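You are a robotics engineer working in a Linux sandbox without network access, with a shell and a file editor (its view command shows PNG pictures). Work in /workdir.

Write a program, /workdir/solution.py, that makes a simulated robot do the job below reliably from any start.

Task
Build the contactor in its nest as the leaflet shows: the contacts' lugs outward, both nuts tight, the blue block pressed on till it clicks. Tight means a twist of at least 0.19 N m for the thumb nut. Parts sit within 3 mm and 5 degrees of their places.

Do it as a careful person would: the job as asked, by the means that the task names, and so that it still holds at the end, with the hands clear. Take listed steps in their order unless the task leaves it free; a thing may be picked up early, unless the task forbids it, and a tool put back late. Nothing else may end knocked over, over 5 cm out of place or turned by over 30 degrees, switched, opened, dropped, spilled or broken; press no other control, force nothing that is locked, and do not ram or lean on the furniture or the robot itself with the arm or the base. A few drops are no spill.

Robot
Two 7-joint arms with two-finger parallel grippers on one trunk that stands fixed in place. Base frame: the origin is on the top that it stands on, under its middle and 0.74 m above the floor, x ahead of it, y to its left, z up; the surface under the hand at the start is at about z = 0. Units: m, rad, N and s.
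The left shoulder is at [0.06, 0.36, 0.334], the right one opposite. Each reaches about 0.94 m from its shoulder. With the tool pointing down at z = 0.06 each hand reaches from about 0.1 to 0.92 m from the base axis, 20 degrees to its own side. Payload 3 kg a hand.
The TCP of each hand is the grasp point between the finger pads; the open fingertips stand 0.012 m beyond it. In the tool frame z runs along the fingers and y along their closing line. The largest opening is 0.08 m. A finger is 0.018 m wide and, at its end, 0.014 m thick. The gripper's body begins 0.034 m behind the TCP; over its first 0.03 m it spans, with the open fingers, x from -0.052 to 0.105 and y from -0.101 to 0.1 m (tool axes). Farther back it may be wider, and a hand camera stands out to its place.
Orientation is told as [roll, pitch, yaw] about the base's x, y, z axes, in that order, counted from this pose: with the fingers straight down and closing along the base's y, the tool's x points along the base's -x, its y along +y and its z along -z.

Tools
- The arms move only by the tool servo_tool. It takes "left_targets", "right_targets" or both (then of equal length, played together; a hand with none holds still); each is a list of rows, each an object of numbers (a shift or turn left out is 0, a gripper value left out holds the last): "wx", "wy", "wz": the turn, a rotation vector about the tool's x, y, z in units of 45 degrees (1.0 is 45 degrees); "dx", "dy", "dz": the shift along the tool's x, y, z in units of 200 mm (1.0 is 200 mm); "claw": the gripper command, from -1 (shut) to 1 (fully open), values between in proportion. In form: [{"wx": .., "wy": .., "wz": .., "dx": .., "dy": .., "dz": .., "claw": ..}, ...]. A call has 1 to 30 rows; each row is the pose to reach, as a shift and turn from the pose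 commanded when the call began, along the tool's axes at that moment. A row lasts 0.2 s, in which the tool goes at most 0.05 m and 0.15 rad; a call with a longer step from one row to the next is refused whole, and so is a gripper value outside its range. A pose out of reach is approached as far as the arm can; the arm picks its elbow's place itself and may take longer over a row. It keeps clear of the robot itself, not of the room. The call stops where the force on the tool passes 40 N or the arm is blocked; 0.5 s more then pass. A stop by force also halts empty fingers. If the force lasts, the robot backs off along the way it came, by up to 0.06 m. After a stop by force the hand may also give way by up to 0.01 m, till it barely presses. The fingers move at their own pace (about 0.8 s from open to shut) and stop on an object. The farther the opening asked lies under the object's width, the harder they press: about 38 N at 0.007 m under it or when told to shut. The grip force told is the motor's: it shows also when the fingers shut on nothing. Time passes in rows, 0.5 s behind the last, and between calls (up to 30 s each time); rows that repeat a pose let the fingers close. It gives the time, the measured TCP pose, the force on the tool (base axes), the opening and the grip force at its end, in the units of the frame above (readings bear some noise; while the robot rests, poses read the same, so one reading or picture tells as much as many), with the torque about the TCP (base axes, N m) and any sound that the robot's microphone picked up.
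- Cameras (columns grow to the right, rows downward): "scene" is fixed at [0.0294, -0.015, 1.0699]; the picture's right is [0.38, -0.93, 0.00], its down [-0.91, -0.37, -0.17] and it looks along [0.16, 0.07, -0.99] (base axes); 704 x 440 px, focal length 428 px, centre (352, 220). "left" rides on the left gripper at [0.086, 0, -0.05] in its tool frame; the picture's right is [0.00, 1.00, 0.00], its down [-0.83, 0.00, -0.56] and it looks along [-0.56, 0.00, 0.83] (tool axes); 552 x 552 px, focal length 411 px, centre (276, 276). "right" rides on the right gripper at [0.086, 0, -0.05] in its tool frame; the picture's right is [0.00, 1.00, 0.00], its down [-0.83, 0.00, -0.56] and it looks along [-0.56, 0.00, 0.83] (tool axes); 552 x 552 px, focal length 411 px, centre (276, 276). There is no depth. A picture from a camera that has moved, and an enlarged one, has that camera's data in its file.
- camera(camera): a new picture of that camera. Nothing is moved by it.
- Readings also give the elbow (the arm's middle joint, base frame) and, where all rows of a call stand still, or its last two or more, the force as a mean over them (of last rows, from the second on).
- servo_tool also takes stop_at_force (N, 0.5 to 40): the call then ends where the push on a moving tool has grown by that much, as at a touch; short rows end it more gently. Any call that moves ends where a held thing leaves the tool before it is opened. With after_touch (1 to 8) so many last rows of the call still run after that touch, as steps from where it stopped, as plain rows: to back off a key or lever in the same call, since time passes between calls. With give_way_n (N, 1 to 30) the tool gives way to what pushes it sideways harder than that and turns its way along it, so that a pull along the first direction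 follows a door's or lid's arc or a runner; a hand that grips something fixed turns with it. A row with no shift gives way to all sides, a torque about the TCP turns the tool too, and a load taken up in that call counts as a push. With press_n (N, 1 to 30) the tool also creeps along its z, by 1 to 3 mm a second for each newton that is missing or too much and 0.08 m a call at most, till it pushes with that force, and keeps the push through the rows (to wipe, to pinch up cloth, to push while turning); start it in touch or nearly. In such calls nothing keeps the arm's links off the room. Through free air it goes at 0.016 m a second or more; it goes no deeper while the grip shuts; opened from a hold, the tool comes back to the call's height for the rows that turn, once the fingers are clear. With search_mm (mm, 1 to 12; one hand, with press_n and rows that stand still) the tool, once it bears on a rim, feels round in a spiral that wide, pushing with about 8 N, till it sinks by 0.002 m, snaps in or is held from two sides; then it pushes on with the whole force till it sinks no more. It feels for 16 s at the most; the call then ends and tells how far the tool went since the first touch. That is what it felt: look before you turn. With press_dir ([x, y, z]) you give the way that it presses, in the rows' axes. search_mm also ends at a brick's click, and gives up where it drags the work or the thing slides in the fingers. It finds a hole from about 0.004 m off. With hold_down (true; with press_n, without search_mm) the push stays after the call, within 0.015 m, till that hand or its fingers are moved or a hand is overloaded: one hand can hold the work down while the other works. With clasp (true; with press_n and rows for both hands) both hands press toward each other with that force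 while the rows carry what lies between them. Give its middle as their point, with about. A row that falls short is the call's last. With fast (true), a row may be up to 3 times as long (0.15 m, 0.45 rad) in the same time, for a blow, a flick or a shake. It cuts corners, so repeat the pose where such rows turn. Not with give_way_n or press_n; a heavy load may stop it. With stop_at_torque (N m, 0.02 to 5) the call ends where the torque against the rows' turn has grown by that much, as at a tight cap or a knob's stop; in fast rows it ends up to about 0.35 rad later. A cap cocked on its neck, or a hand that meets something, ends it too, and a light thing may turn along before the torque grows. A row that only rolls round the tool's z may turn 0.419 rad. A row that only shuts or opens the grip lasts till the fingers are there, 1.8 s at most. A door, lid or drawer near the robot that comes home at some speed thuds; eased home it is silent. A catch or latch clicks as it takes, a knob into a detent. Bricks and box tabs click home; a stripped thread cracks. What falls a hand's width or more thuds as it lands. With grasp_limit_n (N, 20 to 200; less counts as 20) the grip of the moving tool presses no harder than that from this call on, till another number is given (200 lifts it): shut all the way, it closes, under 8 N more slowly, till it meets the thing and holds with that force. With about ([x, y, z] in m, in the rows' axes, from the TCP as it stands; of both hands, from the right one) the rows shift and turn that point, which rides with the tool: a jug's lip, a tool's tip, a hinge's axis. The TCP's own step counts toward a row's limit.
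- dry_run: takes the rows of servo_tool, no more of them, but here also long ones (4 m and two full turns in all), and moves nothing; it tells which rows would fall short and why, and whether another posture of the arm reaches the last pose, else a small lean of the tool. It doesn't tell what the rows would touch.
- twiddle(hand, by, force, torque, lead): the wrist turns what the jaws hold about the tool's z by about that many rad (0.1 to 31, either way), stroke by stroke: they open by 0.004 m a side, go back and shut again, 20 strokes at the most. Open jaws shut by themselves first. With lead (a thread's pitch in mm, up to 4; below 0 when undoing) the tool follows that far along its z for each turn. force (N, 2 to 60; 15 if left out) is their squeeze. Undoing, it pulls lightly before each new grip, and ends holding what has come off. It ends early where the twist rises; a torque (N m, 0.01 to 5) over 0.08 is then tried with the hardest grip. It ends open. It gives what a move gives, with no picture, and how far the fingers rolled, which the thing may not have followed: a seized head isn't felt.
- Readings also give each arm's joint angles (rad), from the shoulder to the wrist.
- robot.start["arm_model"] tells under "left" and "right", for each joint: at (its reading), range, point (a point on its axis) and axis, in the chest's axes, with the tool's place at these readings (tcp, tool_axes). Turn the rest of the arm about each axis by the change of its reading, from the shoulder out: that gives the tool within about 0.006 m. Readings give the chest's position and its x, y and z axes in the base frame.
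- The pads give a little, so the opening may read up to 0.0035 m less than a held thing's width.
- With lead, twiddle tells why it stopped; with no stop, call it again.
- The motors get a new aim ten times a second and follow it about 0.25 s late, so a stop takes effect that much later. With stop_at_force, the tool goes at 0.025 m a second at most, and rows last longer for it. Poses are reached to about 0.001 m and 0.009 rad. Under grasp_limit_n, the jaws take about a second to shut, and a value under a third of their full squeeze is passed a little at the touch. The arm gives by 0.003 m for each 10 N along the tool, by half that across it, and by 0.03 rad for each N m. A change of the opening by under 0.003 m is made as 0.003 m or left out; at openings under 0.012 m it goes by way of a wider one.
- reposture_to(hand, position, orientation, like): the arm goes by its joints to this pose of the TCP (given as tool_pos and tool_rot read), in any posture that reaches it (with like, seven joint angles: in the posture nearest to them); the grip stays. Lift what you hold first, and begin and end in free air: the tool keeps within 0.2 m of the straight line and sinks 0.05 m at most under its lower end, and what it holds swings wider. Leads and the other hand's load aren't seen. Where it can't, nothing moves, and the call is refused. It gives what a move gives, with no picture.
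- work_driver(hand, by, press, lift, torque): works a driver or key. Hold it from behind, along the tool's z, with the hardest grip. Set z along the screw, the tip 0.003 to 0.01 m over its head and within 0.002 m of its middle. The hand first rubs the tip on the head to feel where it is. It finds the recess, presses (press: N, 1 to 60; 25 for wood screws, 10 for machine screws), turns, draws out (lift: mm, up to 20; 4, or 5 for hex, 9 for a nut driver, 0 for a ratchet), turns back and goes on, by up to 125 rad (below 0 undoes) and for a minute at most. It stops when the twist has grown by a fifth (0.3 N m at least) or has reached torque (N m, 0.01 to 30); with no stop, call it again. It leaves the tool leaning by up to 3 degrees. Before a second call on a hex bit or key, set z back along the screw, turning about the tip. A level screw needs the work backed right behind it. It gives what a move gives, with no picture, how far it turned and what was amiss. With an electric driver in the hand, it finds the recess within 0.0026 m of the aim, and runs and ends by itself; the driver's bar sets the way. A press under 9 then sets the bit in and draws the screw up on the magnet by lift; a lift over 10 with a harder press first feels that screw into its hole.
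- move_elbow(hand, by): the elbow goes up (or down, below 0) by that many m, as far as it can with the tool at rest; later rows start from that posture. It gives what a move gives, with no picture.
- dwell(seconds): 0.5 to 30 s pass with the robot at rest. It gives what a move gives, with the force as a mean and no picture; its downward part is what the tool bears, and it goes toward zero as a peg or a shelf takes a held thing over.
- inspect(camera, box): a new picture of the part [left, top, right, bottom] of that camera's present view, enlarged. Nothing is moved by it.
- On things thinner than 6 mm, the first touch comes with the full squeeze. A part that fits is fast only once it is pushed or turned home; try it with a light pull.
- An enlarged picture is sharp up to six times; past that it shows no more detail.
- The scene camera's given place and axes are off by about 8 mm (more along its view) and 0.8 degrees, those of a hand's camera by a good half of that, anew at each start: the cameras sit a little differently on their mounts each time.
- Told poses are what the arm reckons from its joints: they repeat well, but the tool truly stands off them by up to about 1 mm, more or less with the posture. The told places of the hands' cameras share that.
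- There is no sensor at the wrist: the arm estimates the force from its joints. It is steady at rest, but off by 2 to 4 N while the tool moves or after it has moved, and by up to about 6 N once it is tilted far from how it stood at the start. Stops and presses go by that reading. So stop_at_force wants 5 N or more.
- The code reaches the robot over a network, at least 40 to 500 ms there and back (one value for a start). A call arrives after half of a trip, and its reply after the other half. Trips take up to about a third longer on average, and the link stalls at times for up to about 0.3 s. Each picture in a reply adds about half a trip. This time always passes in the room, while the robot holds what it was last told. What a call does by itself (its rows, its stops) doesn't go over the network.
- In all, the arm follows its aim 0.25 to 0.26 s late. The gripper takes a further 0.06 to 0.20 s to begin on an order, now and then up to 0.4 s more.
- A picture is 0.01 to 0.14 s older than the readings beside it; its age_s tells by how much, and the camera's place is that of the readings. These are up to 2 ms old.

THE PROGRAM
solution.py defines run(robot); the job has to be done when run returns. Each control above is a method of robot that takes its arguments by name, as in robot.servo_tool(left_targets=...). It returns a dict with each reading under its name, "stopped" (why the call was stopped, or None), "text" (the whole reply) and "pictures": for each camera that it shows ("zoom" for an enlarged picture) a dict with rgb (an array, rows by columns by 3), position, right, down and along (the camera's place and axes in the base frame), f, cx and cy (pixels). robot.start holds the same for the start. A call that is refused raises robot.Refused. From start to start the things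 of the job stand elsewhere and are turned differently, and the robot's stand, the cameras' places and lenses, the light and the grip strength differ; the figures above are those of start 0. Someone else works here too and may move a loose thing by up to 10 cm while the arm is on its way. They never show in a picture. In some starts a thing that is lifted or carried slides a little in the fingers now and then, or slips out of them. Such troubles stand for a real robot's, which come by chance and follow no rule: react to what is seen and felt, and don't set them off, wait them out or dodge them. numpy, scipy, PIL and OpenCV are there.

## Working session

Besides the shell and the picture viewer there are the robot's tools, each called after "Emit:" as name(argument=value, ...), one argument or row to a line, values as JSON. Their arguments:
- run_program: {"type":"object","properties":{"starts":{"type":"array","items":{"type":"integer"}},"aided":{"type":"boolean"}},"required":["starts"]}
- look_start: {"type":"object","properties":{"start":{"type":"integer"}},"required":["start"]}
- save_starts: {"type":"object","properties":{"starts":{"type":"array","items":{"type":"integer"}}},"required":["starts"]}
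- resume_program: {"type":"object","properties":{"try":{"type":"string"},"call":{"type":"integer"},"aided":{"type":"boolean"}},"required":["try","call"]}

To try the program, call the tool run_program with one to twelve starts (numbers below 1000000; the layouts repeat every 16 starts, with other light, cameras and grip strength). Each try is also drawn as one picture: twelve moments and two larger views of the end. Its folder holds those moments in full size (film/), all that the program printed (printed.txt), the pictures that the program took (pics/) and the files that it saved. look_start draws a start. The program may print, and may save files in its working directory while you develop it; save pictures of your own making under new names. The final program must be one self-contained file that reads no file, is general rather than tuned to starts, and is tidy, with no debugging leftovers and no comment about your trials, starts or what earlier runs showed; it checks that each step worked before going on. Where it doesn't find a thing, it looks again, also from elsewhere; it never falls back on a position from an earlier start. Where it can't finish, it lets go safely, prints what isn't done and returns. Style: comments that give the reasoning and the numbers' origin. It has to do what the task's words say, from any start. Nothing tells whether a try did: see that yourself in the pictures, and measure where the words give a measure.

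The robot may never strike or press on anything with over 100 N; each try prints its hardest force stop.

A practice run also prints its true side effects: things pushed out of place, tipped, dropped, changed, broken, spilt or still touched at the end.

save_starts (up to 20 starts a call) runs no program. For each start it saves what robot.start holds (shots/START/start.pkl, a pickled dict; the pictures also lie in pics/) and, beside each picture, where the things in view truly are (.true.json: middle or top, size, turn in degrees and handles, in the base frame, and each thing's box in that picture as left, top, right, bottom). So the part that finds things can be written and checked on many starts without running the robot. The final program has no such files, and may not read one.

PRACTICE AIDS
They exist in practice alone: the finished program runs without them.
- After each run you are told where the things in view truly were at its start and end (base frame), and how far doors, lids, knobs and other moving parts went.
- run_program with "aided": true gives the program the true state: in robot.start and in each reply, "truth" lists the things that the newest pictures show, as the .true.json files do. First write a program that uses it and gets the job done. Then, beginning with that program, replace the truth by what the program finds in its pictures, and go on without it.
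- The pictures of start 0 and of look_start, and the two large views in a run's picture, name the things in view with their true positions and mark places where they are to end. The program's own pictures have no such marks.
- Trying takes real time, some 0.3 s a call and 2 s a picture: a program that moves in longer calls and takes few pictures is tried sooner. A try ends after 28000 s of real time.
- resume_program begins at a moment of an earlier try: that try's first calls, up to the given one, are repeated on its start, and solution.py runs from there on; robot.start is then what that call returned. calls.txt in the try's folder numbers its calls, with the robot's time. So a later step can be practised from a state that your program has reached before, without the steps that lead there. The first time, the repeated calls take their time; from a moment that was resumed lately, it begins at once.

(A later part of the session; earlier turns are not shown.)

```bash
cd /workdir && cat src/60_room.py src/80_bench.py
```

```text
# ------------------------------------------------------ room for the hands

@lru_cache(None)
def finger_skin(opening):
    return skin(finger_model(opening), 3)


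def tracks(start, goal, foot):
    """Lines over the mat from start to goal: straight, in arcs round the arm's foot, and bowed away from the post."""
    bow = np.sin(np.pi * SHARES)
    straight = start + SHARES * (goal - start)
    ends = np.array([(norm(end - foot), np.arctan2(*(end - foot)[::-1])) for end in (start, goal)])
    radius, angle = np.hsplit(ends[0] + SHARES * (ends[1] - ends[0]), 2)
    yield straight
    for size in (0.05, 0.1, 0.15, 0.22):
        yield foot + (radius + size * bow) * np.c_[np.cos(angle), np.sin(angle)]
        yield straight + size * bow * unit((0.35, 0) - (start + goal) / 2)


class Relief:
    """The height of all that stands on the mat, on a grid of 1 mm.

    What clears it at some pose also clears it all the way straight up from there.
    """
    ORIGIN, SIZE = np.array([-0.25, -0.9]), np.array([1150, 1800])
    # Side margins in mm for the fingers and for the rest of the hand: ample, fair, and the least.
    MARGINS = ((3, 12), (2, 7), (1, 4))

    def __init__(self, things):
        layers = []
        for thing in things:
            for hull in thing.shape.hulls:
                low, high = carry(thing.T, hull).reshape(2, -1, 3)
                steps = 30 if thing.kind == "leaflet" else 1
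                for i in range(steps):
                    layers.append(np.vstack([low + (high - low) * k / steps for k in (i, i + 1)]))
        heights = np.zeros(self.SIZE[::-1], np.float32)
        for layer in sorted(layers, key=lambda layer: layer[:, 2].max()):
            fill(heights, [(layer[:, :2] - self.ORIGIN) / MM], float(layer[:, 2].max()))
        self.grown = {0: heights}

    def under(self, points, margin=0):
        if margin not in self.grown:
            kernel = disc(margin) if margin < 10 else np.ones((2 * margin - 3,) * 2, np.uint8)
            self.grown[margin] = cv2.dilate(self.grown[0], kernel)
        cells = np.clip(np.round((points[..., :2] - self.ORIGIN) / MM).astype(int), 0, self.SIZE - 1)
        return self.grown[margin][cells[..., 1], cells[..., 0]]

    def gap(self, points, margin):
        return (points[..., 2] - self.under(points, margin)).min()

    def clears(self, T, load):
        """Whether a held part, given as points in the hand's frame, keeps off the things."""
        return self.gap(carry(T, load), 4) > 0

    def tightness(self, arm, T, opening):
        """0 where the hand has ample room, 2 where it has the least that will do, None where it has not."""
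        fingers, palm = carry(T, finger_skin(round(opening))), carry(T, PALM)
        if self.gap(arm.undersides(T[None]), 45) < 0:
            return None
        level = None
        for i, (near, far) in reversed(list(enumerate(self.MARGINS))):
            if self.gap(fingers, near) < 0.5 * MM or self.gap(palm, far) < 0.7 * far * MM:
                break
            level = i
        return level

    def route(self, arm, start, goal, load=None):
        """Waypoints from start to goal: up, across as low as is safe, and down.  None where there is no way.

        load is points of a held part, in the hand's frame.
        """
        hand = np.vstack([finger_skin(WIDE)[::5], finger_skin(0)[::5], PALM[::3]] + ([] if load is None else [load]))
        before, after = (Rotation.from_matrix(T[:3, :3]).as_euler("ZYX") for T in (start, goal))
        spin, lean = wrap(after[0] - before[0]), after[1:] - before[1:]
        strained = [(0.06, None)]       # where no way is easy, the least strained one is left to a dry run
        for track, sweep in itertools.product(tracks(start[:2, 3], goal[:2, 3], arm.shoulder[:2]),
                                              (spin, spin - np.copysign(2 * np.pi, spin))):
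            length = norm(np.diff(track, axis=0), axis=1).max() * len(track)
            count = int(max(length / 0.044, abs(sweep) / 0.125, norm(lean) / 0.06)) + 2
            shares = np.linspace(0, 1, count)[:, None]
            turns = Rotation.from_euler("ZYX", before + shares * np.r_[sweep, lean]).as_matrix()
            places = np.transpose([np.interp(shares[:, 0], SHARES[:, 0], values) for values in track.T])
            across = [pose((*place, 0), axes) for place, axes in zip(places, turns)]
            # The arm cuts corners by some 15 mm at full speed.
            safe = max(20 * MM - self.gap(np.array([carry(T, hand) for T in across]), 22),
                       10 * MM - self.gap(arm.undersides(np.array(across)), 45))
            heights = np.maximum(safe, start[2, 3] + shares[:, 0] * (goal[2, 3] - start[2, 3]))
            across = [raised(T, z) for T, z in zip(across, heights)]
            way = [across[0], *across, across[-1], goal]
            # Where an end of the way is strained, or near a pillar, the rest of it may be as much so.
            strains, rooms = arm.strain([start, *way]), off_pillars(np.array([start, *way]), hand)
            excess = strains.max() - max(0.93, *(strains[[0, -1]] + 0.025))
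            if safe < 0.5 and rooms.min() >= min(0.005, *(rooms[[0, -1]] - 0.005)):
                if excess <= 0:
                    return way
                strained.append((excess, way))
        return min(strained, key=rating_of)[1]


def thinned(way):
    """Enough of a route's waypoints for a dry run."""
    return way[1:-2:max(1, (len(way) + 2) // 6)] + way[-2:]


# --------------------------------------------------- knowing what is where

DOWN = -34.28 * DEG         # the lean at which a hand's camera looks straight down
# Where the camera goes to survey the mat: x, y and height.  The first four cover it;
# the rest see past the arms' feet, the post and the frame, and out to the arms' reach.
STATIONS = [(0.28, 0.45, 0.55), (0.28, 0.15, 0.55), (0.28, -0.15, 0.55), (0.28, -0.45, 0.55),
            (0.16, -0.1, 0.42), (0.45, -0.15, 0.5), (0.45, -0.6, 0.5), (0.16, -0.65, 0.5),
            (0.16, 0.1, 0.42), (0.45, 0.15, 0.5), (0.45, 0.6, 0.5), (0.16, 0.65, 0.5)]
CLOSER = [(x, y, 0.33) for y in span(4, 0.15) for x in (0.2, 0.42)]      # for what those have not shown


def viewpoint(point, yaw, distance, lean=0.0):
    """The hand's pose from which its camera looks at a point."""
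    axes = turn(z=yaw) @ turn(y=lean)
    return pose(point - axes @ (CAMERA[:3, 3] + distance * CAMERA[:3, 2]), axes)


def round_about(point, yaw, distance):
    """Viewpoints of a point, beginning with those that are nearest to this heading and distance."""
    return (viewpoint(point, yaw + roll, distance + more, lean)
            for roll in (0, 0.7, -0.7, 1.5, -1.5) for more in (0, 0.07) for lean in (-15 * DEG, DOWN))


class Bench:
    """What stands where, and the ways of the arms among it."""

    def __init__(self, robot):
        self.robot = robot
        self.arms = [Arm(robot, hand) for hand in ("left", "right")]
        self.frame = self.nest = self.leaflet = None
        self.plinth = Thing("plinth", np.eye(4))
        self.loose, self.placed = [], []
        self.fallen = set()     # the kinds of which a part may lie another way up

    @property
    def assembly(self):
        return [self.frame, self.nest, *self.placed] if self.frame else []

    @property
    def fixed(self):
        return [*self.assembly, self.plinth] + ([self.leaflet] if self.leaflet else [])

    def relief(self):
        return Relief(self.fixed + self.loose)

    def besides(self, part):
        return self.fixed + [other for other in self.loose if other is not part]

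    def crowded(self, part):
        """Whether another thing stands within 4 mm of a part."""
        return Relief(self.besides(part)).under(carry(part.T, part.shape.points), 4).max() > 0

    def at_frame(self, point):
        return norm(point[:2] - self.frame.T[:2, 3]) < 0.1

    def wanted(self):
        """How many of each kind have still to be built in."""
        return Counter({step.kind: len(step.seats) for step in STEPS}) - Counter(part.kind for part in self.placed)

    def missing(self):
        return self.wanted() - Counter(part.kind for part in self.loose)

    def go(self, arm, goal, opening=None, load=None, relief=None):
        """Takes the hand to goal by a clear way, if there is one that the arm can follow; says whether it got there."""
        way = (relief or self.relief()).route(arm, arm.aim, goal, load)
        if way is None or not arm.can(thinned(way), opening):
            return False
        try:
            arm.move(way, opening)
        except OutOfReach:
            return False
        arm.aim = arm.told()        # the robot rounds each aim, and that would add up
        return True

    def travel(self, arm, goal, **options):
        """Goes there once the other arm is out of the way."""
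        self.clear_for(arm)
        return self.go(arm, goal, **options)

    def look_from(self, arm, poses):
        """A view from the first of these poses that the hand has reach and ample room for, or None."""
        relief = self.relief()
        for T in poses:
            roomy = arm.strain([T])[0] < 1 and relief.tightness(arm, T, WIDE) == 0
            if roomy and self.travel(arm, T, opening=WIDE, relief=relief):
                return arm.look()
        return None

    def ways_up(self, arm, load):
        """Ways up that keep off the things: the straight one, then with the hand first righted, turned or shifted."""
        relief, place, starts = self.relief(), pose(arm.aim[:3, 3]), []
        yield [raised(arm.aim, ALOFT - arm.aim[2, 3])]
        for move, axes in itertools.product(lattice((0, 60, -60), (0, 60, -60), 10, 0, 0, (0, 35, -35)),
                                            (turn(z=yaw_of(arm.aim)), arm.aim[:3, :3])):
            start = place @ move @ pose(axes=axes)
            if all(relief.tightness(arm, T, arm.opening) is not None and (load is None or relief.clears(T, load))
                   for T in between(arm.aim, start, 4 * MM, 0.03)):
                starts.append(start)
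                yield [start, raised(start, ALOFT - start[2, 3])]
        yield from ([start, raised(start, 0.04)] for start in starts)       # part of the way is better than none

    def park(self, arm, load=None):
        """Takes an arm home.  If the robot itself bars the usual way, the hand is worked upward, try by try."""
        if not arm.parked:
            attempt(self.go, arm, arm.home, None, load)
            for _ in range(6):
                way = arm.aim[2, 3] < ALOFT - 0.01 and first(filter(arm.can, self.ways_up(arm, load)))
                if not way:
                    break
                attempt(arm.move, way)
            arm.unwind()

    def clear_for(self, arm):
        for other in self.arms:
            if other is not arm:
                self.park(other)

    def survey(self, stations):
        for x, y, height in stations:
            arm = self.arms[int(y < 0)]
            if self.travel(arm, viewpoint((x, y, 0), np.pi, height, DOWN), opening=WIDE):
                yield arm.look_closely()

    def take_stock(self):
        """Finds the frame and the leaflet, gauges the cameras on the frame, and then finds the parts."""
        for arm in self.arms:
            arm.unwind()
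        views, stands = [], []
        for view in self.survey(STATIONS):
            views.append(view)
            stands += find(view, ["stand"], [])
            if len(views) >= 4:
                self.leaflet = find_leaflet(views) or self.leaflet
                if self.leaflet and any(rating > 0.45 for rating, _ in stands):
                    break
        else:
            raise Trouble("the frame or the leaflet is not to be seen")
        T = max(stands, key=rating_of)[1].T
        self.frame, self.nest = Thing("frame", T), Thing("nest", T)
        for arm in reversed(self.arms):
            self.gauge(arm)
        for view in views:
            view.T = view.told @ view.arm.mount
        self.leaflet = find_leaflet(views) or self.leaflet
        fit(views, {self.leaflet: spread(4, 4, 0, 0, 0, 1.5)}, reaches=(8, 6, 4, 3))
        self.merge(found for view in views for found in find(view, self.wanted(), self.fixed))
        self.search(self.wanted(), STATIONS[4:])

    def gauge(self, arm):
        """Measures how the camera truly sits on the hand, from views of the frame from all round."""
        middle = carry(self.frame.T, (0, 0, 0.04))
        outward = np.r_[unit(middle[:2] - arm.shoulder[:2]), 0]
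        inward = np.arctan2(-outward[1], -outward[0])

        def look(roll, distance):
            yaw = inward + arm.side * roll * DEG
            return self.look_from(arm, (viewpoint(middle + shift * outward, yaw, distance + more)
                                        for shift in (0, 0.05, 0.1) for more in (0, 0.06)))

        for rolls in ((80, 10, -70, -150), (-120, -40, 40, 100)):
            views = list(filter(None, map(look, rolls, (0.33, 0.26, 0.33, 0.26))))
            stand = Thing("stand", self.frame.T)
            mount, sureness = calibrated(views, stand)
            if sureness > 0.45:
                break
        else:
            raise Trouble(f"the {arm.hand} camera could not be gauged on the frame")
        arm.mount = arm.mount @ mount
        self.frame.T = self.nest.T = stand.T
        fit(views, {self.frame: spread(0.7, 0.7, 0, 0, 0, 0.7), self.nest: spread(0.7, 0.7, 0, 0, 0, 0.7)})

    def merge(self, finds):
        """Adds the best rated finds to the loose parts; a second find in the same place is the same part."""
        for rating, part in sorted(finds, key=rating_of, reverse=True):
            near = any(other.shape.near(carry(inv(other.T), part.middle()), 6 * MM) for other in self.loose)
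            if not near and (rating > 0.6 or rating > 0.45 and part.kind in self.missing()):
                self.loose.append(part)

    def note(self, view, held=()):
        """Brings the loose parts up to date with a picture: forgets those that are gone, adds those that have come.

        Gives those that it shows to be still there.
        """
        around, sure, doubted = [*self.fixed, *held], [], []
        signs = evidence(view, around)
        for part in list(self.loose):
            scale = MM * view.scale(part.T[:3, 3])      # under a pixel to the millimetre, a part is not judged
            if part.propped() or scale < 1 or not view.inside(view.project(part.corners())).all():
                continue
            trial = Thing(part.kind, part.T)
            sureness = settle(view, trial, [*self.besides(part), *held], 5)
            filled, _, colour = likeness(view, trial, signs)
            if filled > 0.75 and colour > 0.5 and sureness > 0.4:
                sure.append(part)
                if scale > 1.2:     # a coarser picture would not better its pose
                    part.T = trial.T
            elif np.mean(signs[silhouette(view, [part]) > 0] == 0) < 0.15:      # not merely hidden
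                self.loose.remove(part)
                if likeness(view, part, signs)[0] > 0.2:
                    doubted.append(part)
        self.merge(find(view, self.wanted(), around + self.loose, self.fallen))
        # Where something still stands and nothing better was found, the old part is kept.
        self.merge((0.5, part) for part in doubted)
        return sure

    def reconsider(self, view, part):
        """Judges anew, from close by, which way up a part lies."""
        for rating, thing in find(view, [part.kind], self.besides(part), self.fallen):
            change = inv(part.T) @ thing.T
            turned = min(norm(untwist(change @ twin)[3:]) for twin in symmetries(part.kind)) > 15 * DEG
            if rating > 0.6 and turned and part.shape.near(carry(change, part.shape.middle), 6 * MM):
                part.T = thing.T

    def search(self, kinds, stations):
        """Looks over the mat till no part of these kinds is missing; says whether that came about."""
        looks = self.survey(stations)
        while set(kinds) & set(self.missing()):
            view = next(looks, None)
            if view is None:
                return False
            self.note(view)
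        return True

    def nooks(self, near):
        """Where a falling part may have been caught, nearest first: at the loose parts, round the frame and on it."""
        points = [np.r_[point[:2], 0.015] for point in (near, *(part.middle() for part in self.loose))]
        points += list(carry(self.frame.T, [(0, 0, 0.05), (0, 0, 0.097), *((0.08 * s, 0, 0.015) for s in BOTH),
                                            *((0, 0.06 * s, 0.015) for s in BOTH)]))
        chosen = []
        for point in sorted(points, key=lambda point: norm(point - near)):
            if all(norm(point - other) > 0.045 for other in chosen):
                chosen.append(point)
        return chosen

    def close_views(self, point):
        """Views of a point from three sides; none if neither hand gets at least two."""
        for arm in sorted(self.arms, key=lambda arm: -arm.side * point[1]):
            inward = np.arctan2(*(arm.shoulder - point)[1::-1])
            views = list(filter(None, (self.look_from(arm, round_about(point, inward + arm.side * roll * DEG, 0.2))
                                       for roll in (35, -45, -125))))
            if len(views) > 1:
                return views
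        return []

    def hunt(self, kind, points):
        """Looks closely round these points for a part that may lie on or against others; says whether it found one."""
        for point in points:
            views = self.close_views(point)
            if self.at_frame(point):
                for view in views:
                    self.register(view)
            known = [thing for thing in self.fixed + self.loose if norm(thing.middle() - point) < 0.25]
            sureness, part = find_propped(views, kind, point, known)
            if sureness > 0.45:
                if not part.propped():
                    part.T = flat(*part.stance()[:2, 3], 0, yaw_of(part.stance())) @ rests(kind)[part.rest()].T
                self.loose.append(part)
                return True
        return False

    def find_again(self, kind, near):
        """Looks for a part that has got lost: where it was last, then all over the mat and in every nook."""
        self.fallen.add(kind)
        before, nooks, overhead = list(self.loose), self.nooks(near), (max(near[0], 0.16), near[1], 0.35)
        for arm in self.arms:
            if not arm.parked:
                self.note(arm.look())
        for stations, points in (([overhead], nooks[:2]), (STATIONS, nooks[2:]), (CLOSER, [])):
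            if self.search([kind], stations) or self.hunt(kind, points):
                break
        for part in [part for part in self.loose if part.kind == kind and part not in before and not part.propped()]:
            if self.crowded(part):      # from above, a part that leans on its neighbour may seem to lie flat
                self.loose.remove(part)
                if not self.hunt(kind, [part.middle()]):
                    self.loose.append(part)

    def register(self, view, held=()):
        """Corrects a view by the assembly, so that it tells places on the frame truly; gives the assembly's support."""
        told, riders, landmarks = view.T, [*view.fingers, *held], self.assembly
        inside, everything = [inv(told) @ thing.T for thing in riders], [*landmarks, *held]
        # The arm stands off its told pose by a few millimetres, differently in each posture.
        play = spread(1.5, 1.5, 1.5, 0.12, 0.12, 0.12)

        def place(T):
            view.T = T
            for thing, relative in zip(riders, inside):
                thing.T = T @ relative

        def aligned(T):
            place(T)
            fit([view], dict.fromkeys(landmarks), held, (2.5, 1.8, 1.2, 0.9), play)
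            marks = np.concatenate([borne_out(view, thing, everything) for thing in landmarks])
            return marks.sum() / max(len(marks), 100), view.T

        sureness, T = aligned(view.arm.slack @ told)
        if sureness < 0.65:     # it may have latched on to the wrong edges: a wider search, on the plainest landmark
            place(told)
            plainest = max(landmarks, key=lambda thing: len(view.visible(thing, everything)))
            poses = plainest.T @ lattice(span(5, 1.3), span(5, 1.3), span(1, 2), 0, 0, 0)
            others = [thing for thing in everything if thing is not plainest]
            sighting = best_fit(view, plainest, poses, play, others, 0.7)[1]
            sureness, T = max((sureness, T), aligned(plainest.T @ inv(sighting) @ told), key=rating_of)
        if sureness > 0.45:
            place(T)
            settled = {part: spread(0.3, 0.3, 0.2, 0.2, 0.2, 0.3) for part in self.placed}
            fit([view], {self.frame: None, self.nest: spread(0.3, 0.3, 0, 0, 0, 0.2), **settled}, held,
                (1.2, 0.9, 0.7, 0.5), play)
            view.arm.slack = view.T @ inv(told)
        place(view.arm.slack @ told)
        return sureness
```

```bash
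cd /workdir && cat src/90_job.py
```

```text
# ---------------------------------------------------------------- planning

def hover(plan):
    """Where the hand waits over a part: the fingertips some 50 mm up, over any loose part."""
    hand = plan.part.T @ plan.grip.T
    return raised(hand, max(0.065, plan.part.top() + 0.025) - hand[2, 3])


def offer(plan):
    """Where the hand first holds a part over its target."""
    return raised(plan.target @ plan.grip.T, (25 if plan.drop is None else STEP_OF[plan.part.kind].clear) * MM)


def set_downs(relief, plan, spots):
    """The plan, completed with each of these spots that it has room for; each with its cost and the spot's number."""
    yaw = yaw_of(plan.part.T @ plan.grip.T)
    for number, spot in enumerate(spots):
        target = spot @ plan.grip.leaves
        for cost, _ in picks(relief, plan.arm, target, [plan.grip]):
            spin = abs(wrap(yaw_of(target @ plan.grip.T) - yaw))
            yield cost + 0.3 * spin, number, plan._replace(target=target, drop=None)


def cargo(kind, inside):
    """Points of a held part, in the hand's frame."""
    return carry(inside, SHAPES[kind].points[::6])


class Planner(Bench):
    """Chooses which arm takes which part, how, and where to."""

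    def __init__(self, robot):
        super().__init__(robot)
        self.failures = Counter()       # grips that went wrong, so that others are tried next
        self.shunned = []               # spots that turned out not to be bare, or hard to take a part from

    def open_seats(self, step):
        seats = [self.frame.T @ flat(x * MM, y * MM, z * MM, yaw * DEG) for x, y, z, yaw in step.seats]
        taken = [part.seat[:3, 3] for part in self.placed if part.kind == step.kind]
        return [seat for seat in seats if all(norm(seat[:3, 3] - place) > 0.01 for place in taken)]

    def relief_for(self, step, others=()):
        """The bench as it will be when a step begins."""
        earlier = STEPS[:STEPS.index(step)]
        built = [Thing(before.kind, seat) for before in earlier for seat in self.open_seats(before)]
        return Relief([*self.fixed, *built, *others])

    def handicap(self, arm, grip):
        """Changing arms costs a little; a grip that has failed, more."""
        return 0.7 * arm.parked + 1.5 * self.failures[arm, grip.T.tobytes()]

    def reaches(self, arm, part, grip, relief):
        """Tries a grip on a part in a dry run."""
        self.clear_for(arm)
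        there = relief.route(arm, arm.aim, hover(Plan(arm, part, grip)))
        return there and arm.can([*thinned(there), part.T @ grip.T], grip.opening)

    def workable(self, plan, relief):
        """Tries the whole of a plan in a dry run."""
        arm, grip = plan.arm, plan.grip
        self.clear_for(arm)
        there = relief.route(arm, arm.aim, hover(plan))
        over = there and relief.route(arm, hover(plan), offer(plan), cargo(plan.part.kind, inv(grip.T)))
        if not over:
            return False
        poses = [*thinned(there), plan.part.T @ grip.T, hover(plan), *thinned(over), plan.target @ grip.T]
        return arm.can(poses, grip.opening)

    def choose(self, rated, relief, count=30):
        """The cheapest plan that its arm can carry out."""
        plans = cheapest(((cost + self.handicap(plan.arm, plan.grip), plan) for cost, plan in rated), count)
        for arm in dict.fromkeys(plan.arm for plan in plans):
            for plan in plans:
                if plan.arm is arm and self.workable(plan, relief):
                    return plan
        return None

    def seating_plan(self, parts):
        """A plan that takes one of these parts straight to a seat."""
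        relief, seats = self.relief(), self.open_seats(STEP_OF[parts[0].kind])
        rated = (pair for arm in self.arms for part in parts for pair in direct_plans(relief, arm, part, seats))
        return self.choose(rated, relief)

    def fetch_plan(self, part, choice, shunned=()):
        """A plan that sets a part down where it can be taken straight to its seat, or that turns a fallen one back."""
        step, relief = STEP_OF[part.kind], self.relief()
        rated = [(cost + self.handicap(arm, grip), (arm, grip)) for arm in self.arms
                 for cost, grip in picks(relief, arm, part.T, choice(part))]
        if not rated:
            return None
        others = [other for other in self.loose if other is not part]
        without, later, seats = Relief(self.fixed + others), self.relief_for(step, others), self.open_seats(step)
        spots = free_spots(without, part.kind, part.T[:3, 3], [*self.shunned, *shunned])

        @lru_cache(None)
        def worth(number, rest):
            """What the next move would cost from a spot: to the seat or, if it is still not upright, another turn."""
            ahead = Thing(part.kind, spots[number] @ rests(part.kind)[rest].T)
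            moves = (picks(without, arm, ahead.T, grips(ahead)) if rest else direct_plans(later, arm, ahead, seats)
                     for arm in self.arms)
            return min((cost for cost, _ in itertools.chain(*moves)), default=np.inf)

        for arm, grip in cheapest(rated, 100):
            if self.reaches(arm, part, grip, relief):
                plans = ((cost + worth(number, grip.rest), plan)
                         for cost, number, plan in set_downs(without, Plan(arm, part, grip), spots))
                plan = self.choose(itertools.islice((pair for pair in plans if pair[0] < np.inf), 30), relief, 8)
                if plan:
                    return plan
        return None

    def unblocking_plan(self, part, choice):
        """A plan that fetches away a neighbour which stands in the way of a good grip on a part."""
        alone = Relief([*self.fixed, part])
        neighbours = {other: Relief([other]) for other in self.loose
                      if other is not part and norm(other.T[:2, 3] - part.T[:2, 3]) < 0.3}
        rated = []
        for arm in self.arms:
            for cost, grip in picks(alone, arm, part.T, choice(part)):
                blockers = [other for other, relief in neighbours.items()
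                            if relief.tightness(arm, part.T @ grip.T, grip.opening) is None]
                if blockers:
                    rated.append((cost + len(blockers), (arm, grip, blockers)))
        # A leaning hand takes up to 0.25 m of room.
        fetch = lru_cache(None)(lambda other: self.fetch_plan(other, choice, [(part.T[:3, 3], 0.27)]))
        return first(fetch(other) for arm, grip, blockers in cheapest(rated, 40)
                     if self.reaches(arm, part, grip, alone) for other in blockers)

    def freeing_plan(self, parts):
        """A plan that moves one of these parts, or what is in its way; the usual grips are tried first."""
        return first(planner(part, choice) for choice in (grips, all_grips)
                     for planner in (self.fetch_plan, self.unblocking_plan) for part in parts)

    def hemmed_in(self, part):
        """Whether the growing contactor would take the room that a hand needs for this part."""
        step = STEP_OF[part.kind]
        # Till the rails are on, it hardly outgrows the frame; and a hand takes no more room than 0.22 m.
        if STEPS.index(step) <= 3 or norm(part.T[:2, 3] - self.frame.T[:2, 3]) > 0.22:
            return False
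        later = self.relief_for(step, [part])
        return not any(any(picks(later, arm, part.T, grips(part, False))) for arm in self.arms)


# ----------------------------------------------------------------- the job

# The aims, in the hand's x and y, of one try after another to seat a part.  The camera looks slantwise along x,
# and is least sure that way: a held part stands some 0.3 mm nearer to it than it seems.  Bores have 0.6 mm of play.
SHIFTS = (np.array([(0, 0), (0, 0), (-0.9, 0), (0.9, 0), (0, -0.8), (0, 0.8)]) - (0.3, 0)) * MM


class Job(Planner):
    """Carries the plans out, checks each one, and recovers from setbacks."""

    def __init__(self, robot):
        super().__init__(robot)
        self.plan = None        # the plan being carried out
        self.inside = None      # its part's pose in the hand's frame, while it is held
        self.imprint = None     # how its edges showed when it was taken
        self.misses = 0         # plans begun since a part was last lifted

    # -- taking and setting down

    def sight(self, view, part):
        """Brings a part's pose up to date; says whether the view showed enough to tell that, or that it is gone."""
        if part.propped():
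            if self.at_frame(part.middle()):
                self.register(view, [Thing(part.kind, part.T)])
            poses = lattice(span(2, 1.5), span(2, 1.5), 0, 0, 0, 0) @ part.T
            sureness, T = best_fit(view, part, poses, spread(1, 1, 0.5, 1, 1, 1), self.besides(part), 0.75)
            part.T = T if sureness > 0.45 else part.T
            return sureness > 0.45
        sure = part in self.note(view)
        if part in self.loose and part.kind in self.fallen:
            self.reconsider(view, part)
        return sure or part not in self.loose

    def stand_over(self, plan):
        if not self.travel(plan.arm, hover(plan), opening=plan.grip.opening):
            raise Trouble(f"no clear way to the {plan.part.kind}")
        return plan.arm.look()

    def approach(self, plan):
        """Brings the open fingers round a part, after a look.  Gives False where it no longer lies as planned."""
        arm, part, grip = plan.arm, plan.part, plan.grip
        planned = part.T

        def as_planned():
            return (part in self.loose and norm(untwist(inv(planned) @ part.T) / spread(8, 8, 8, 8, 8, 8)) < 1
                    and self.relief().tightness(arm, part.T @ grip.T, grip.opening) is not None)

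        view = self.stand_over(plan)
        if not self.sight(view, part):      # a leaning hand has a long part half out of its view
            wider = self.look_from(arm, round_about(part.middle(), yaw_of(arm.aim), 0.24))
            if wider:
                self.sight(wider, part)
                view = self.stand_over(plan) if as_planned() else wider
        for last in (False, False, True):
            if not as_planned():
                return False
            hand = part.T @ grip.T
            goal = arm.eased(arm.corrected(arm.seen(view), hand), (1, 2, 3))    # the jaws have 5 mm to spare
            sideways = norm(goal[:2, 3] - arm.aim[:2, 3])
            arm.move([raised(goal, max(0.0, part.top() + 0.018 - hand[2, 3]))])
            if sideways < 3 * MM or last:
                break
            view = arm.look()
            self.sight(view, part)
        if arm.feel(goal, 4 * MM):
            if arm.aim[2, 3] - goal[2, 3] > 2 * MM:
                raise Trouble(f"the fingers met something over the {part.kind}")
            arm.rise(2 * MM)        # tips that bear on something would drag as they shut
        return True

    def measure_grip(self, plan):
        """The pads have squared the part up, and it still lies where it lay: the best time to measure it."""
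        view, kind = plan.arm.look(), plan.part.kind
        if plan.part.propped() and self.at_frame(plan.part.middle()):
            self.register(view, [Thing(kind, plan.part.T)])
        hand, planned = plan.arm.seen(view), plan.part.T @ plan.grip.T
        ground = flat(*hand[:2, 3], 0, yaw_of(hand))
        part = Thing(kind, ground @ inv(flat(*planned[:2, 3], 0, yaw_of(planned))) @ plan.part.T)
        poses = ground @ lattice(span(6, 1), span(2, 1), 0, 0, 0, 0) @ inv(ground) @ part.T
        sureness, part.T = best_fit(view, part, poses, part.freedom(1.5, 0.25, 2), self.assembly, 0.6)
        if sureness > 0.4:
            return inv(hand) @ part.T, imprint_of(view, part, self.assembly)
        if plan.drop is None:       # to be set down on the mat, it need not be known so well
            return inv(plan.grip.T), None
        raise Trouble(f"the {kind} is not to be seen in the fingers")

    def grasp(self, plan):
        """Shuts the fingers, measures how the part lies in them, and lifts it."""
        arm, grip = plan.arm, plan.grip
        if arm.grip(0) or arm.opening < 1 or grip.width and abs(arm.opening - grip.width + 1) > 4:
            raise Trouble(f"the fingers closed to {arm.opening:.1f} mm on the {plan.part.kind}")
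        self.inside, self.imprint = self.measure_grip(plan) if grip.width else (inv(grip.T), None)
        self.loose.remove(plan.part)
        self.misses = 0
        arm.rise(0.04, 0.015)

    def gripping(self):
        return self.inside is not None and self.plan.arm.opening > max(1.0, self.plan.grip.width - 5)

    def load(self):
        return cargo(self.plan.part.kind, self.inside) if self.gripping() else None

    def held(self, view):
        """Measures how the part lies in the fingers now; gives it as a thing in that view."""
        hand, others = view.arm.seen(view), self.assembly
        part = Thing(self.plan.part.kind, hand @ self.inside, self.imprint)
        if not self.gripping():
            raise Trouble(f"the {part.kind} has slipped out of the fingers")
        if self.imprint is not None and len(view.visible(part, others)) > 0.4 * len(view.visible(part, ())):
            if follow(view, part, others) < 0.35:
                self.imprint = None
                raise Trouble(f"the {part.kind} has turned in the fingers")
            self.inside = inv(hand) @ part.T
        return part

    def bring(self, plan):
        if not self.travel(plan.arm, offer(plan), load=self.load()):
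            raise Trouble(f"no clear way with the {plan.part.kind}")

    def let_go(self, plan):
        plan.arm.grip(release(plan.grip))
        self.inside = None
        plan.arm.rise(max(0.02, offer(plan)[2, 3] + 0.015 - plan.arm.aim[2, 3]), 0.015)

    def set_down(self, plan):
        """Sets the held part down on the mat, by touch."""
        arm, grip, relief = plan.arm, plan.grip, self.relief()
        self.bring(plan)
        view = arm.look()
        part = self.held(view)
        self.note(view, [part])
        landed = Thing(part.kind, plan.target @ inv(grip.leaves) @ rests(part.kind)[grip.rest].T)
        unknown = evidence(view, [*self.fixed, *self.loose, part])[silhouette(view, [landed]) > 0] > 0
        # A part whose pose in the fingers is not known may itself show as something unknown.
        if self.crowded(landed) or self.imprint is not None and unknown.sum() > 0.1 * unknown.size:
            self.shunned.append((landed.T[:3, 3], 0.07))
            raise Trouble(f"the spot for the {part.kind} is not bare")
        hand = plan.target @ inv(self.inside)
        if relief.tightness(arm, hand, release(grip)) is None:      # no room to make up for a slide in the fingers
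            hand = plan.target @ grip.T
        goal = arm.corrected(arm.seen(view), hand)
        if not arm.feel(raised(goal, 6 * MM), 4 * MM):
            arm.feel(raised(goal, -1.5 * MM))
        self.let_go(plan)
        self.loose.append(landed)
        self.note(arm.look())

    # -- building in

    def base_of(self, plan):
        """The part that bears the plan's seat; None where the frame does."""
        bases = [part for part in self.placed if part.kind == STEP_OF[plan.part.kind].base]
        return min(bases, key=lambda part: norm(part.T[:3, 3] - plan.target[:3, 3]), default=None)

    def seat_of(self, plan):
        base = self.base_of(plan)
        return flat(*base.T[:3, 3], yaw_of(base.T)) @ inv(base.seat) @ plan.target if base else plan.target

    def compare(self, plan):
        """Looks; gives the view, the hand's pose, and the pose that would seat its part."""
        view = plan.arm.look()
        if self.register(view, [Thing(plan.part.kind, plan.arm.seen(view) @ self.inside)]) < 0.3:
            raise Trouble("the frame is not to be seen where it stood")
        self.held(view)
        if tilt_of(self.inside) > 10 * DEG:     # the fingers would no longer fit in beside the seat
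            raise Trouble(f"the {plan.part.kind} hangs askew in the fingers")
        return view, plan.arm.seen(view), self.seat_of(plan) @ inv(self.inside)

    def offset(self, now, wanted):
        """How far the held part is off its seat, for a pair of hand poses from compare."""
        return ((now - wanted) @ self.inside)[:3, 3]

    def line_up(self, plan, heights, shift):
        """Comes down over the seat by stages, correcting at each; gives the aim that will seat the part."""
        arm = plan.arm
        for height in heights:
            _, now, wanted = self.compare(plan)
            wanted = wanted @ flat(*shift)
            goal = arm.corrected(now, wanted)
            off, askew = norm(self.offset(now, wanted)[:2]), norm(untwist(inv(now) @ wanted)[3:])
            if now[2, 3] - wanted[2, 3] < heights[-1] + 1.5 * MM and off < 0.75 * MM and askew < 0.7 * DEG:
                break
            across = [raised(goal, arm.aim[2, 3] - goal[2, 3])] if off > 2 * MM else []
            arm.move([*across, raised(goal, height)], stride=0.01, stop_at_force=2 * TOUCH)
        return goal

    def lower(self, plan, goal):
        """Goes down toward the seat by touch; gives how far the part is then seen to be over it."""
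        step = STEP_OF[plan.part.kind]
        # The carrier rocks on its spring too lightly to be felt.  So a bridge first goes
        # just past its post's tip, and only goes on if the carrier is seen to have stayed put.
        rocks = step.base == "carrier"
        lowest = plan.drop or -1 * MM
        for height in ((step.entry - 4) * MM, lowest) if rocks else (lowest,):
            stopped = plan.arm.feel(raised(goal, height))
            view, now, wanted = self.compare(plan)
            around = [*self.assembly, Thing(step.kind, now @ self.inside)]
            if rocks and support(view, self.base_of(plan), around) < 0.45:
                return step.entry * MM
            if stopped:
                break
        return self.offset(now, wanted)[2]

    def insert(self, plan):
        """Brings the held part onto its seat, till it is there by touch and by sight."""
        arm, step = plan.arm, STEP_OF[plan.part.kind]
        over = (step.entry + 2.5) * MM
        # A nut rests on the first turn of the thread, 4.5 mm up; the block on its catch, 1 mm up.
        enough = {"nut": 7, "block": 2.5}.get(step.kind, 1.5) * MM + plan.drop
        for number, shift in enumerate(SHIFTS):
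            goal = self.line_up(plan, ([] if number else [over + 5 * MM]) + [over] * 4, shift)
            left = self.lower(plan, goal)
            if left >= enough and step.kind in SNUG:
                arm.grope()
                left = self.offset(*self.compare(plan)[1:])[2]
            if left < enough:
                return
            arm.rise(goal[2, 3] + over - arm.aim[2, 3], 5 * MM)
        raise Trouble(f"the {step.kind} stops {left / MM:.0f} mm over its seat")

    def sitting(self, plan, view, heights):
        """For a part that was let go at its seat: its support and pose at each of these heights (mm)."""
        kind = plan.part.kind
        self.register(view, [Thing(kind, self.seat_of(plan))])
        # Its pin or walls leave a part about 0.6 mm of play.
        freedom, found = spread(0.6, 0.6, 0.3, 0.7, 0.7, 2 * bool(PERIODS[kind])), []
        for height in heights:
            part = Thing(kind, raised(self.seat_of(plan), height * MM))
            poses = part.T @ lattice(span(1, 0.8), span(1, 0.8), 0, 0, 0, 0)
            found.append(best_fit(view, part, poses, freedom, self.assembly, 0.5, 3))
        return found

    def centre_on_nut(self, plan):
        """Sets the open fingers level with the nut again, and round its axis; gives its height over the seat."""
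        arm = plan.arm
        for _ in range(3):
            view = arm.look()
            sureness, T = max(self.sitting(plan, view, range(7)), key=rating_of)
            if sureness > 0.5:
                hand = arm.seen(view)
                arm.move([arm.corrected(hand, flat(*T[:2, 3], T[2, 3] + plan.grip.T[2, 3], yaw_of(hand)))])
                return T[2, 3] - plan.target[2, 3]
            # The wrist turns toward the middle of its range, for a look from another side.
            arm.move([arm.aim @ flat(yaw=-0.7 * arm.side * np.sign(arm.wrists(arm.aim[None])[1][0]))])
        raise Trouble("a nut is not to be seen on its stud")

    def run_down(self, plan):
        """Runs the nut down its stud with a light twist."""
        arm, off_centre, self.inside = plan.arm, abs(self.inside[0, 3]), None
        if off_centre > 1.5 * MM:
            arm.grip(plan.grip.opening)
            self.centre_on_nut(plan)
        for _ in range(10):     # the thread takes 35 rad, and a call ends after some 15
            bound = arm.screw(31, 0.08, 15)
            down = self.centre_on_nut(plan) < 2 * MM
            if bound and down:
                return
            if bound:           # it has caught askew
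                arm.screw(-4, 0.3, 60)
        raise Trouble("a nut does not run down its stud")

    def tighten(self, plan):
        """Twists with the hardest grip till the wrist has twice felt well over the 0.19 N m asked."""
        felt = 0
        # The pads slip near 0.4 N m; a weak grip may have to do with less than 0.3.
        for torque in (0.3, 0.3, 0.3, 0.3, 0.26, 0.26, 0.26, 0.23, 0.23, 0.23):
            felt += plan.arm.screw(2, torque, 60)
            if felt == 2:
                return
            self.centre_on_nut(plan)
        raise Trouble("a nut does not get tight")

    def fasten(self, plan):
        try:
            self.run_down(plan)
            self.tighten(plan)
        except SETBACKS as trouble:     # a nut that is on its thread cannot be lifted off for a new start
            raise DeadEnd(trouble) from None

    def press(self, plan):
        """Presses the block on till it is heard to click; a push fit takes 30 N at the most."""
        for force in (20, 30):
            if not plan.arm.clicked():
                plan.arm.push(force)
        if not plan.arm.clicked():
            raise Trouble("the block does not click")

    def check(self, plan, done):
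        """Books a part that has left the fingers, if it is seen to sit and nothing else is to be done to it.

        One that hangs higher on its pin, or is not fastened, is loose again.
        """
        arm, kind, perched = plan.arm, plan.part.kind, []
        view = arm.look()
        for roll in (0.6, -1.2, 2, None):
            (sureness, T), *higher = found = self.sitting(plan, view, (0, 3.5, 6, 9, 12))
            perched.append(max(higher if done else found, key=rating_of))
            # The spring's bright wire shows its edges poorly.
            if done and sureness > max(0.45 if kind == "spring" else 0.55, perched[-1][0] - 0.05):
                part = Thing(kind, T)
                part.seat = plan.target
                self.placed.append(part)
                return True
            if roll:
                view = self.look_from(arm, round_about(plan.target[:3, 3], yaw_of(arm.aim) + roll, 0.18)) or arm.look()
        sureness, T = max(perched, key=rating_of)
        if sureness > 0.55:
            self.loose.append(Thing(kind, T))
        return False

    def build_in(self, plan):
        kind = plan.part.kind
        self.bring(plan)
        plan.arm.sounds.clear()
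        self.insert(plan)
        if kind == "nut":
            self.fasten(plan)
        if kind == "block":
            self.press(plan)
        self.let_go(plan)
        if not self.check(plan, True):
            raise (DeadEnd if kind in FASTENED else Trouble)(f"the {kind} is not to be seen sitting in its place")

    # -- the order of work

    def carry_out(self, plan):
        self.plan = plan
        self.misses += 1
        if self.approach(plan):
            self.grasp(plan)
            if plan.drop is None:
                self.set_down(plan)
            else:
                self.build_in(plan)
        else:
            self.failures[plan.arm, plan.grip.T.tobytes()] += 0.3
        self.plan = None

    def put_back(self):
        """Sets the held part down on the nearest free spot."""
        arm, kind, relief = self.plan.arm, self.plan.part.kind, self.relief()
        spots = free_spots(relief, kind, arm.aim[:3, 3], self.shunned)
        rated = ((cost, plan) for cost, _, plan in set_downs(relief, self.plan, spots))
        for plan in cheapest(itertools.islice(rated, 60)):
            way = relief.route(arm, arm.aim, offer(plan), self.load())
            if way and arm.can([*thinned(way), plan.target @ plan.grip.T]):
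                return self.set_down(plan)
        self.park(arm, self.load())     # from its plain posture, the arm may do better at the next try
        raise Trouble(f"there is no spot to set the {kind} down")

    def back_off(self):
        """Takes the hand up clear after a setback; fingers that hold nothing open first."""
        arm = self.plan.arm
        if not self.gripping():
            self.inside = None
            arm.grip(max(arm.opening, release(self.plan.grip)))
        if not attempt(arm.rise, max(0.0, (0.17 if self.at_frame(arm.aim[:3, 3]) else 0.07) - arm.aim[2, 3]), 0.01):
            self.park(arm, self.load())

    def recover(self):
        """Frees the hand after a setback, and finds the part again."""
        plan, arm, place = self.plan, self.plan.arm, self.plan.arm.aim[:3, 3]
        self.failures[arm, plan.grip.T.tobytes()] += 1
        if self.misses:
            self.shunned.append((plan.part.T[:3, 3], 0.07))
        over_seat = self.inside is not None and plan.drop is not None and norm((arm.aim - offer(plan))[:2, 3]) < 0.03
        self.back_off()
        if self.gripping():
            self.put_back()
        elif not (over_seat and self.check(plan, plan.part.kind not in FASTENED)):
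            self.loose = [part for part in self.loose if part is not plan.part]
            self.find_again(plan.part.kind, place)
        self.plan = None

    def next_plan(self, step):
        """The next thing to do toward a step: to build a part in, to fetch one nearer, or to make room."""
        for arm in self.arms:
            swing, _, roll, *_ = np.abs(arm.read("joint angles"))
            if swing > 2 or roll > 1.3:     # the elbow has drifted aside
                self.park(arm)
        if not any(part.kind == step.kind for part in self.loose) and not self.search([step.kind], STATIONS):
            self.find_again(step.kind, self.frame.middle())
        # First to go are parts that lie on others, and those that the contactor will hem in.
        plan = self.freeing_plan([part for part in self.loose if part.propped() and part.kind != step.kind])
        if not plan and not self.placed:
            plan = first(self.fetch_plan(part, grips) for part in self.loose if self.hemmed_in(part))
        parts = [part for part in self.loose if part.kind == step.kind]
        if not parts:
            raise DeadEnd(f"no further {step.kind} is to be seen")
        parts = [part for part in parts if part.propped()] or parts
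        if not plan and self.misses > 2:    # something hinders the way from here, so a part is moved elsewhere
            plan = self.freeing_plan(parts)
        plan = plan or self.seating_plan(parts) or self.freeing_plan(parts)
        if not plan:        # they are looked for anew, in case they were misjudged
            self.loose = [part for part in self.loose if part not in parts]
            self.find_again(step.kind, parts[0].middle())
            raise Trouble(f"no {step.kind} can be taken from where it lies")
        return plan

    def advance(self, step):
        if self.plan:       # the last one was broken off
            self.recover()
        else:
            self.carry_out(self.next_plan(step))

    def add_part(self, step):
        """Works till one more part of this step sits."""
        count, setbacks = len(self.placed), 0
        for _ in range(40):
            setbacks += not attempt(self.advance, step)
            if len(self.placed) > count:
                return
            if setbacks > 7:
                break
        raise Trouble(f"no further {step.kind} could be built in")

    def work(self):
        if not any(attempt(self.take_stock) for _ in range(3)):
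            raise Trouble("the bench could not be surveyed")
        for step in STEPS:
            while self.open_seats(step):
                self.add_part(step)

    def withdraw(self):
        """Leaves nothing in the fingers, and takes both hands clear."""
        if self.plan:
            with suppress(*SETBACKS):
                self.back_off()
                if self.gripping():
                    self.put_back()
        if self.gripping():     # it found no free spot: the part is lowered till it rests, where the hand is
            with suppress(*SETBACKS):
                self.plan.arm.feel(raised(self.plan.arm.aim, -self.plan.arm.aim[2, 3]), 5 * MM)
            with suppress(*SETBACKS):
                self.plan.arm.grip(release(self.plan.grip))
        for arm in self.arms:
            with suppress(*SETBACKS):
                self.park(arm)


def run(robot):
    job = Job(robot)
    try:
        job.work()
        print("The contactor is built.")
    except Trouble as trouble:
        left = ", ".join(f"{count} x {kind}" for kind, count in job.wanted().items())
        print(f"Not finished: {trouble}.  Not built in: {left}.")
    job.withdraw()
```

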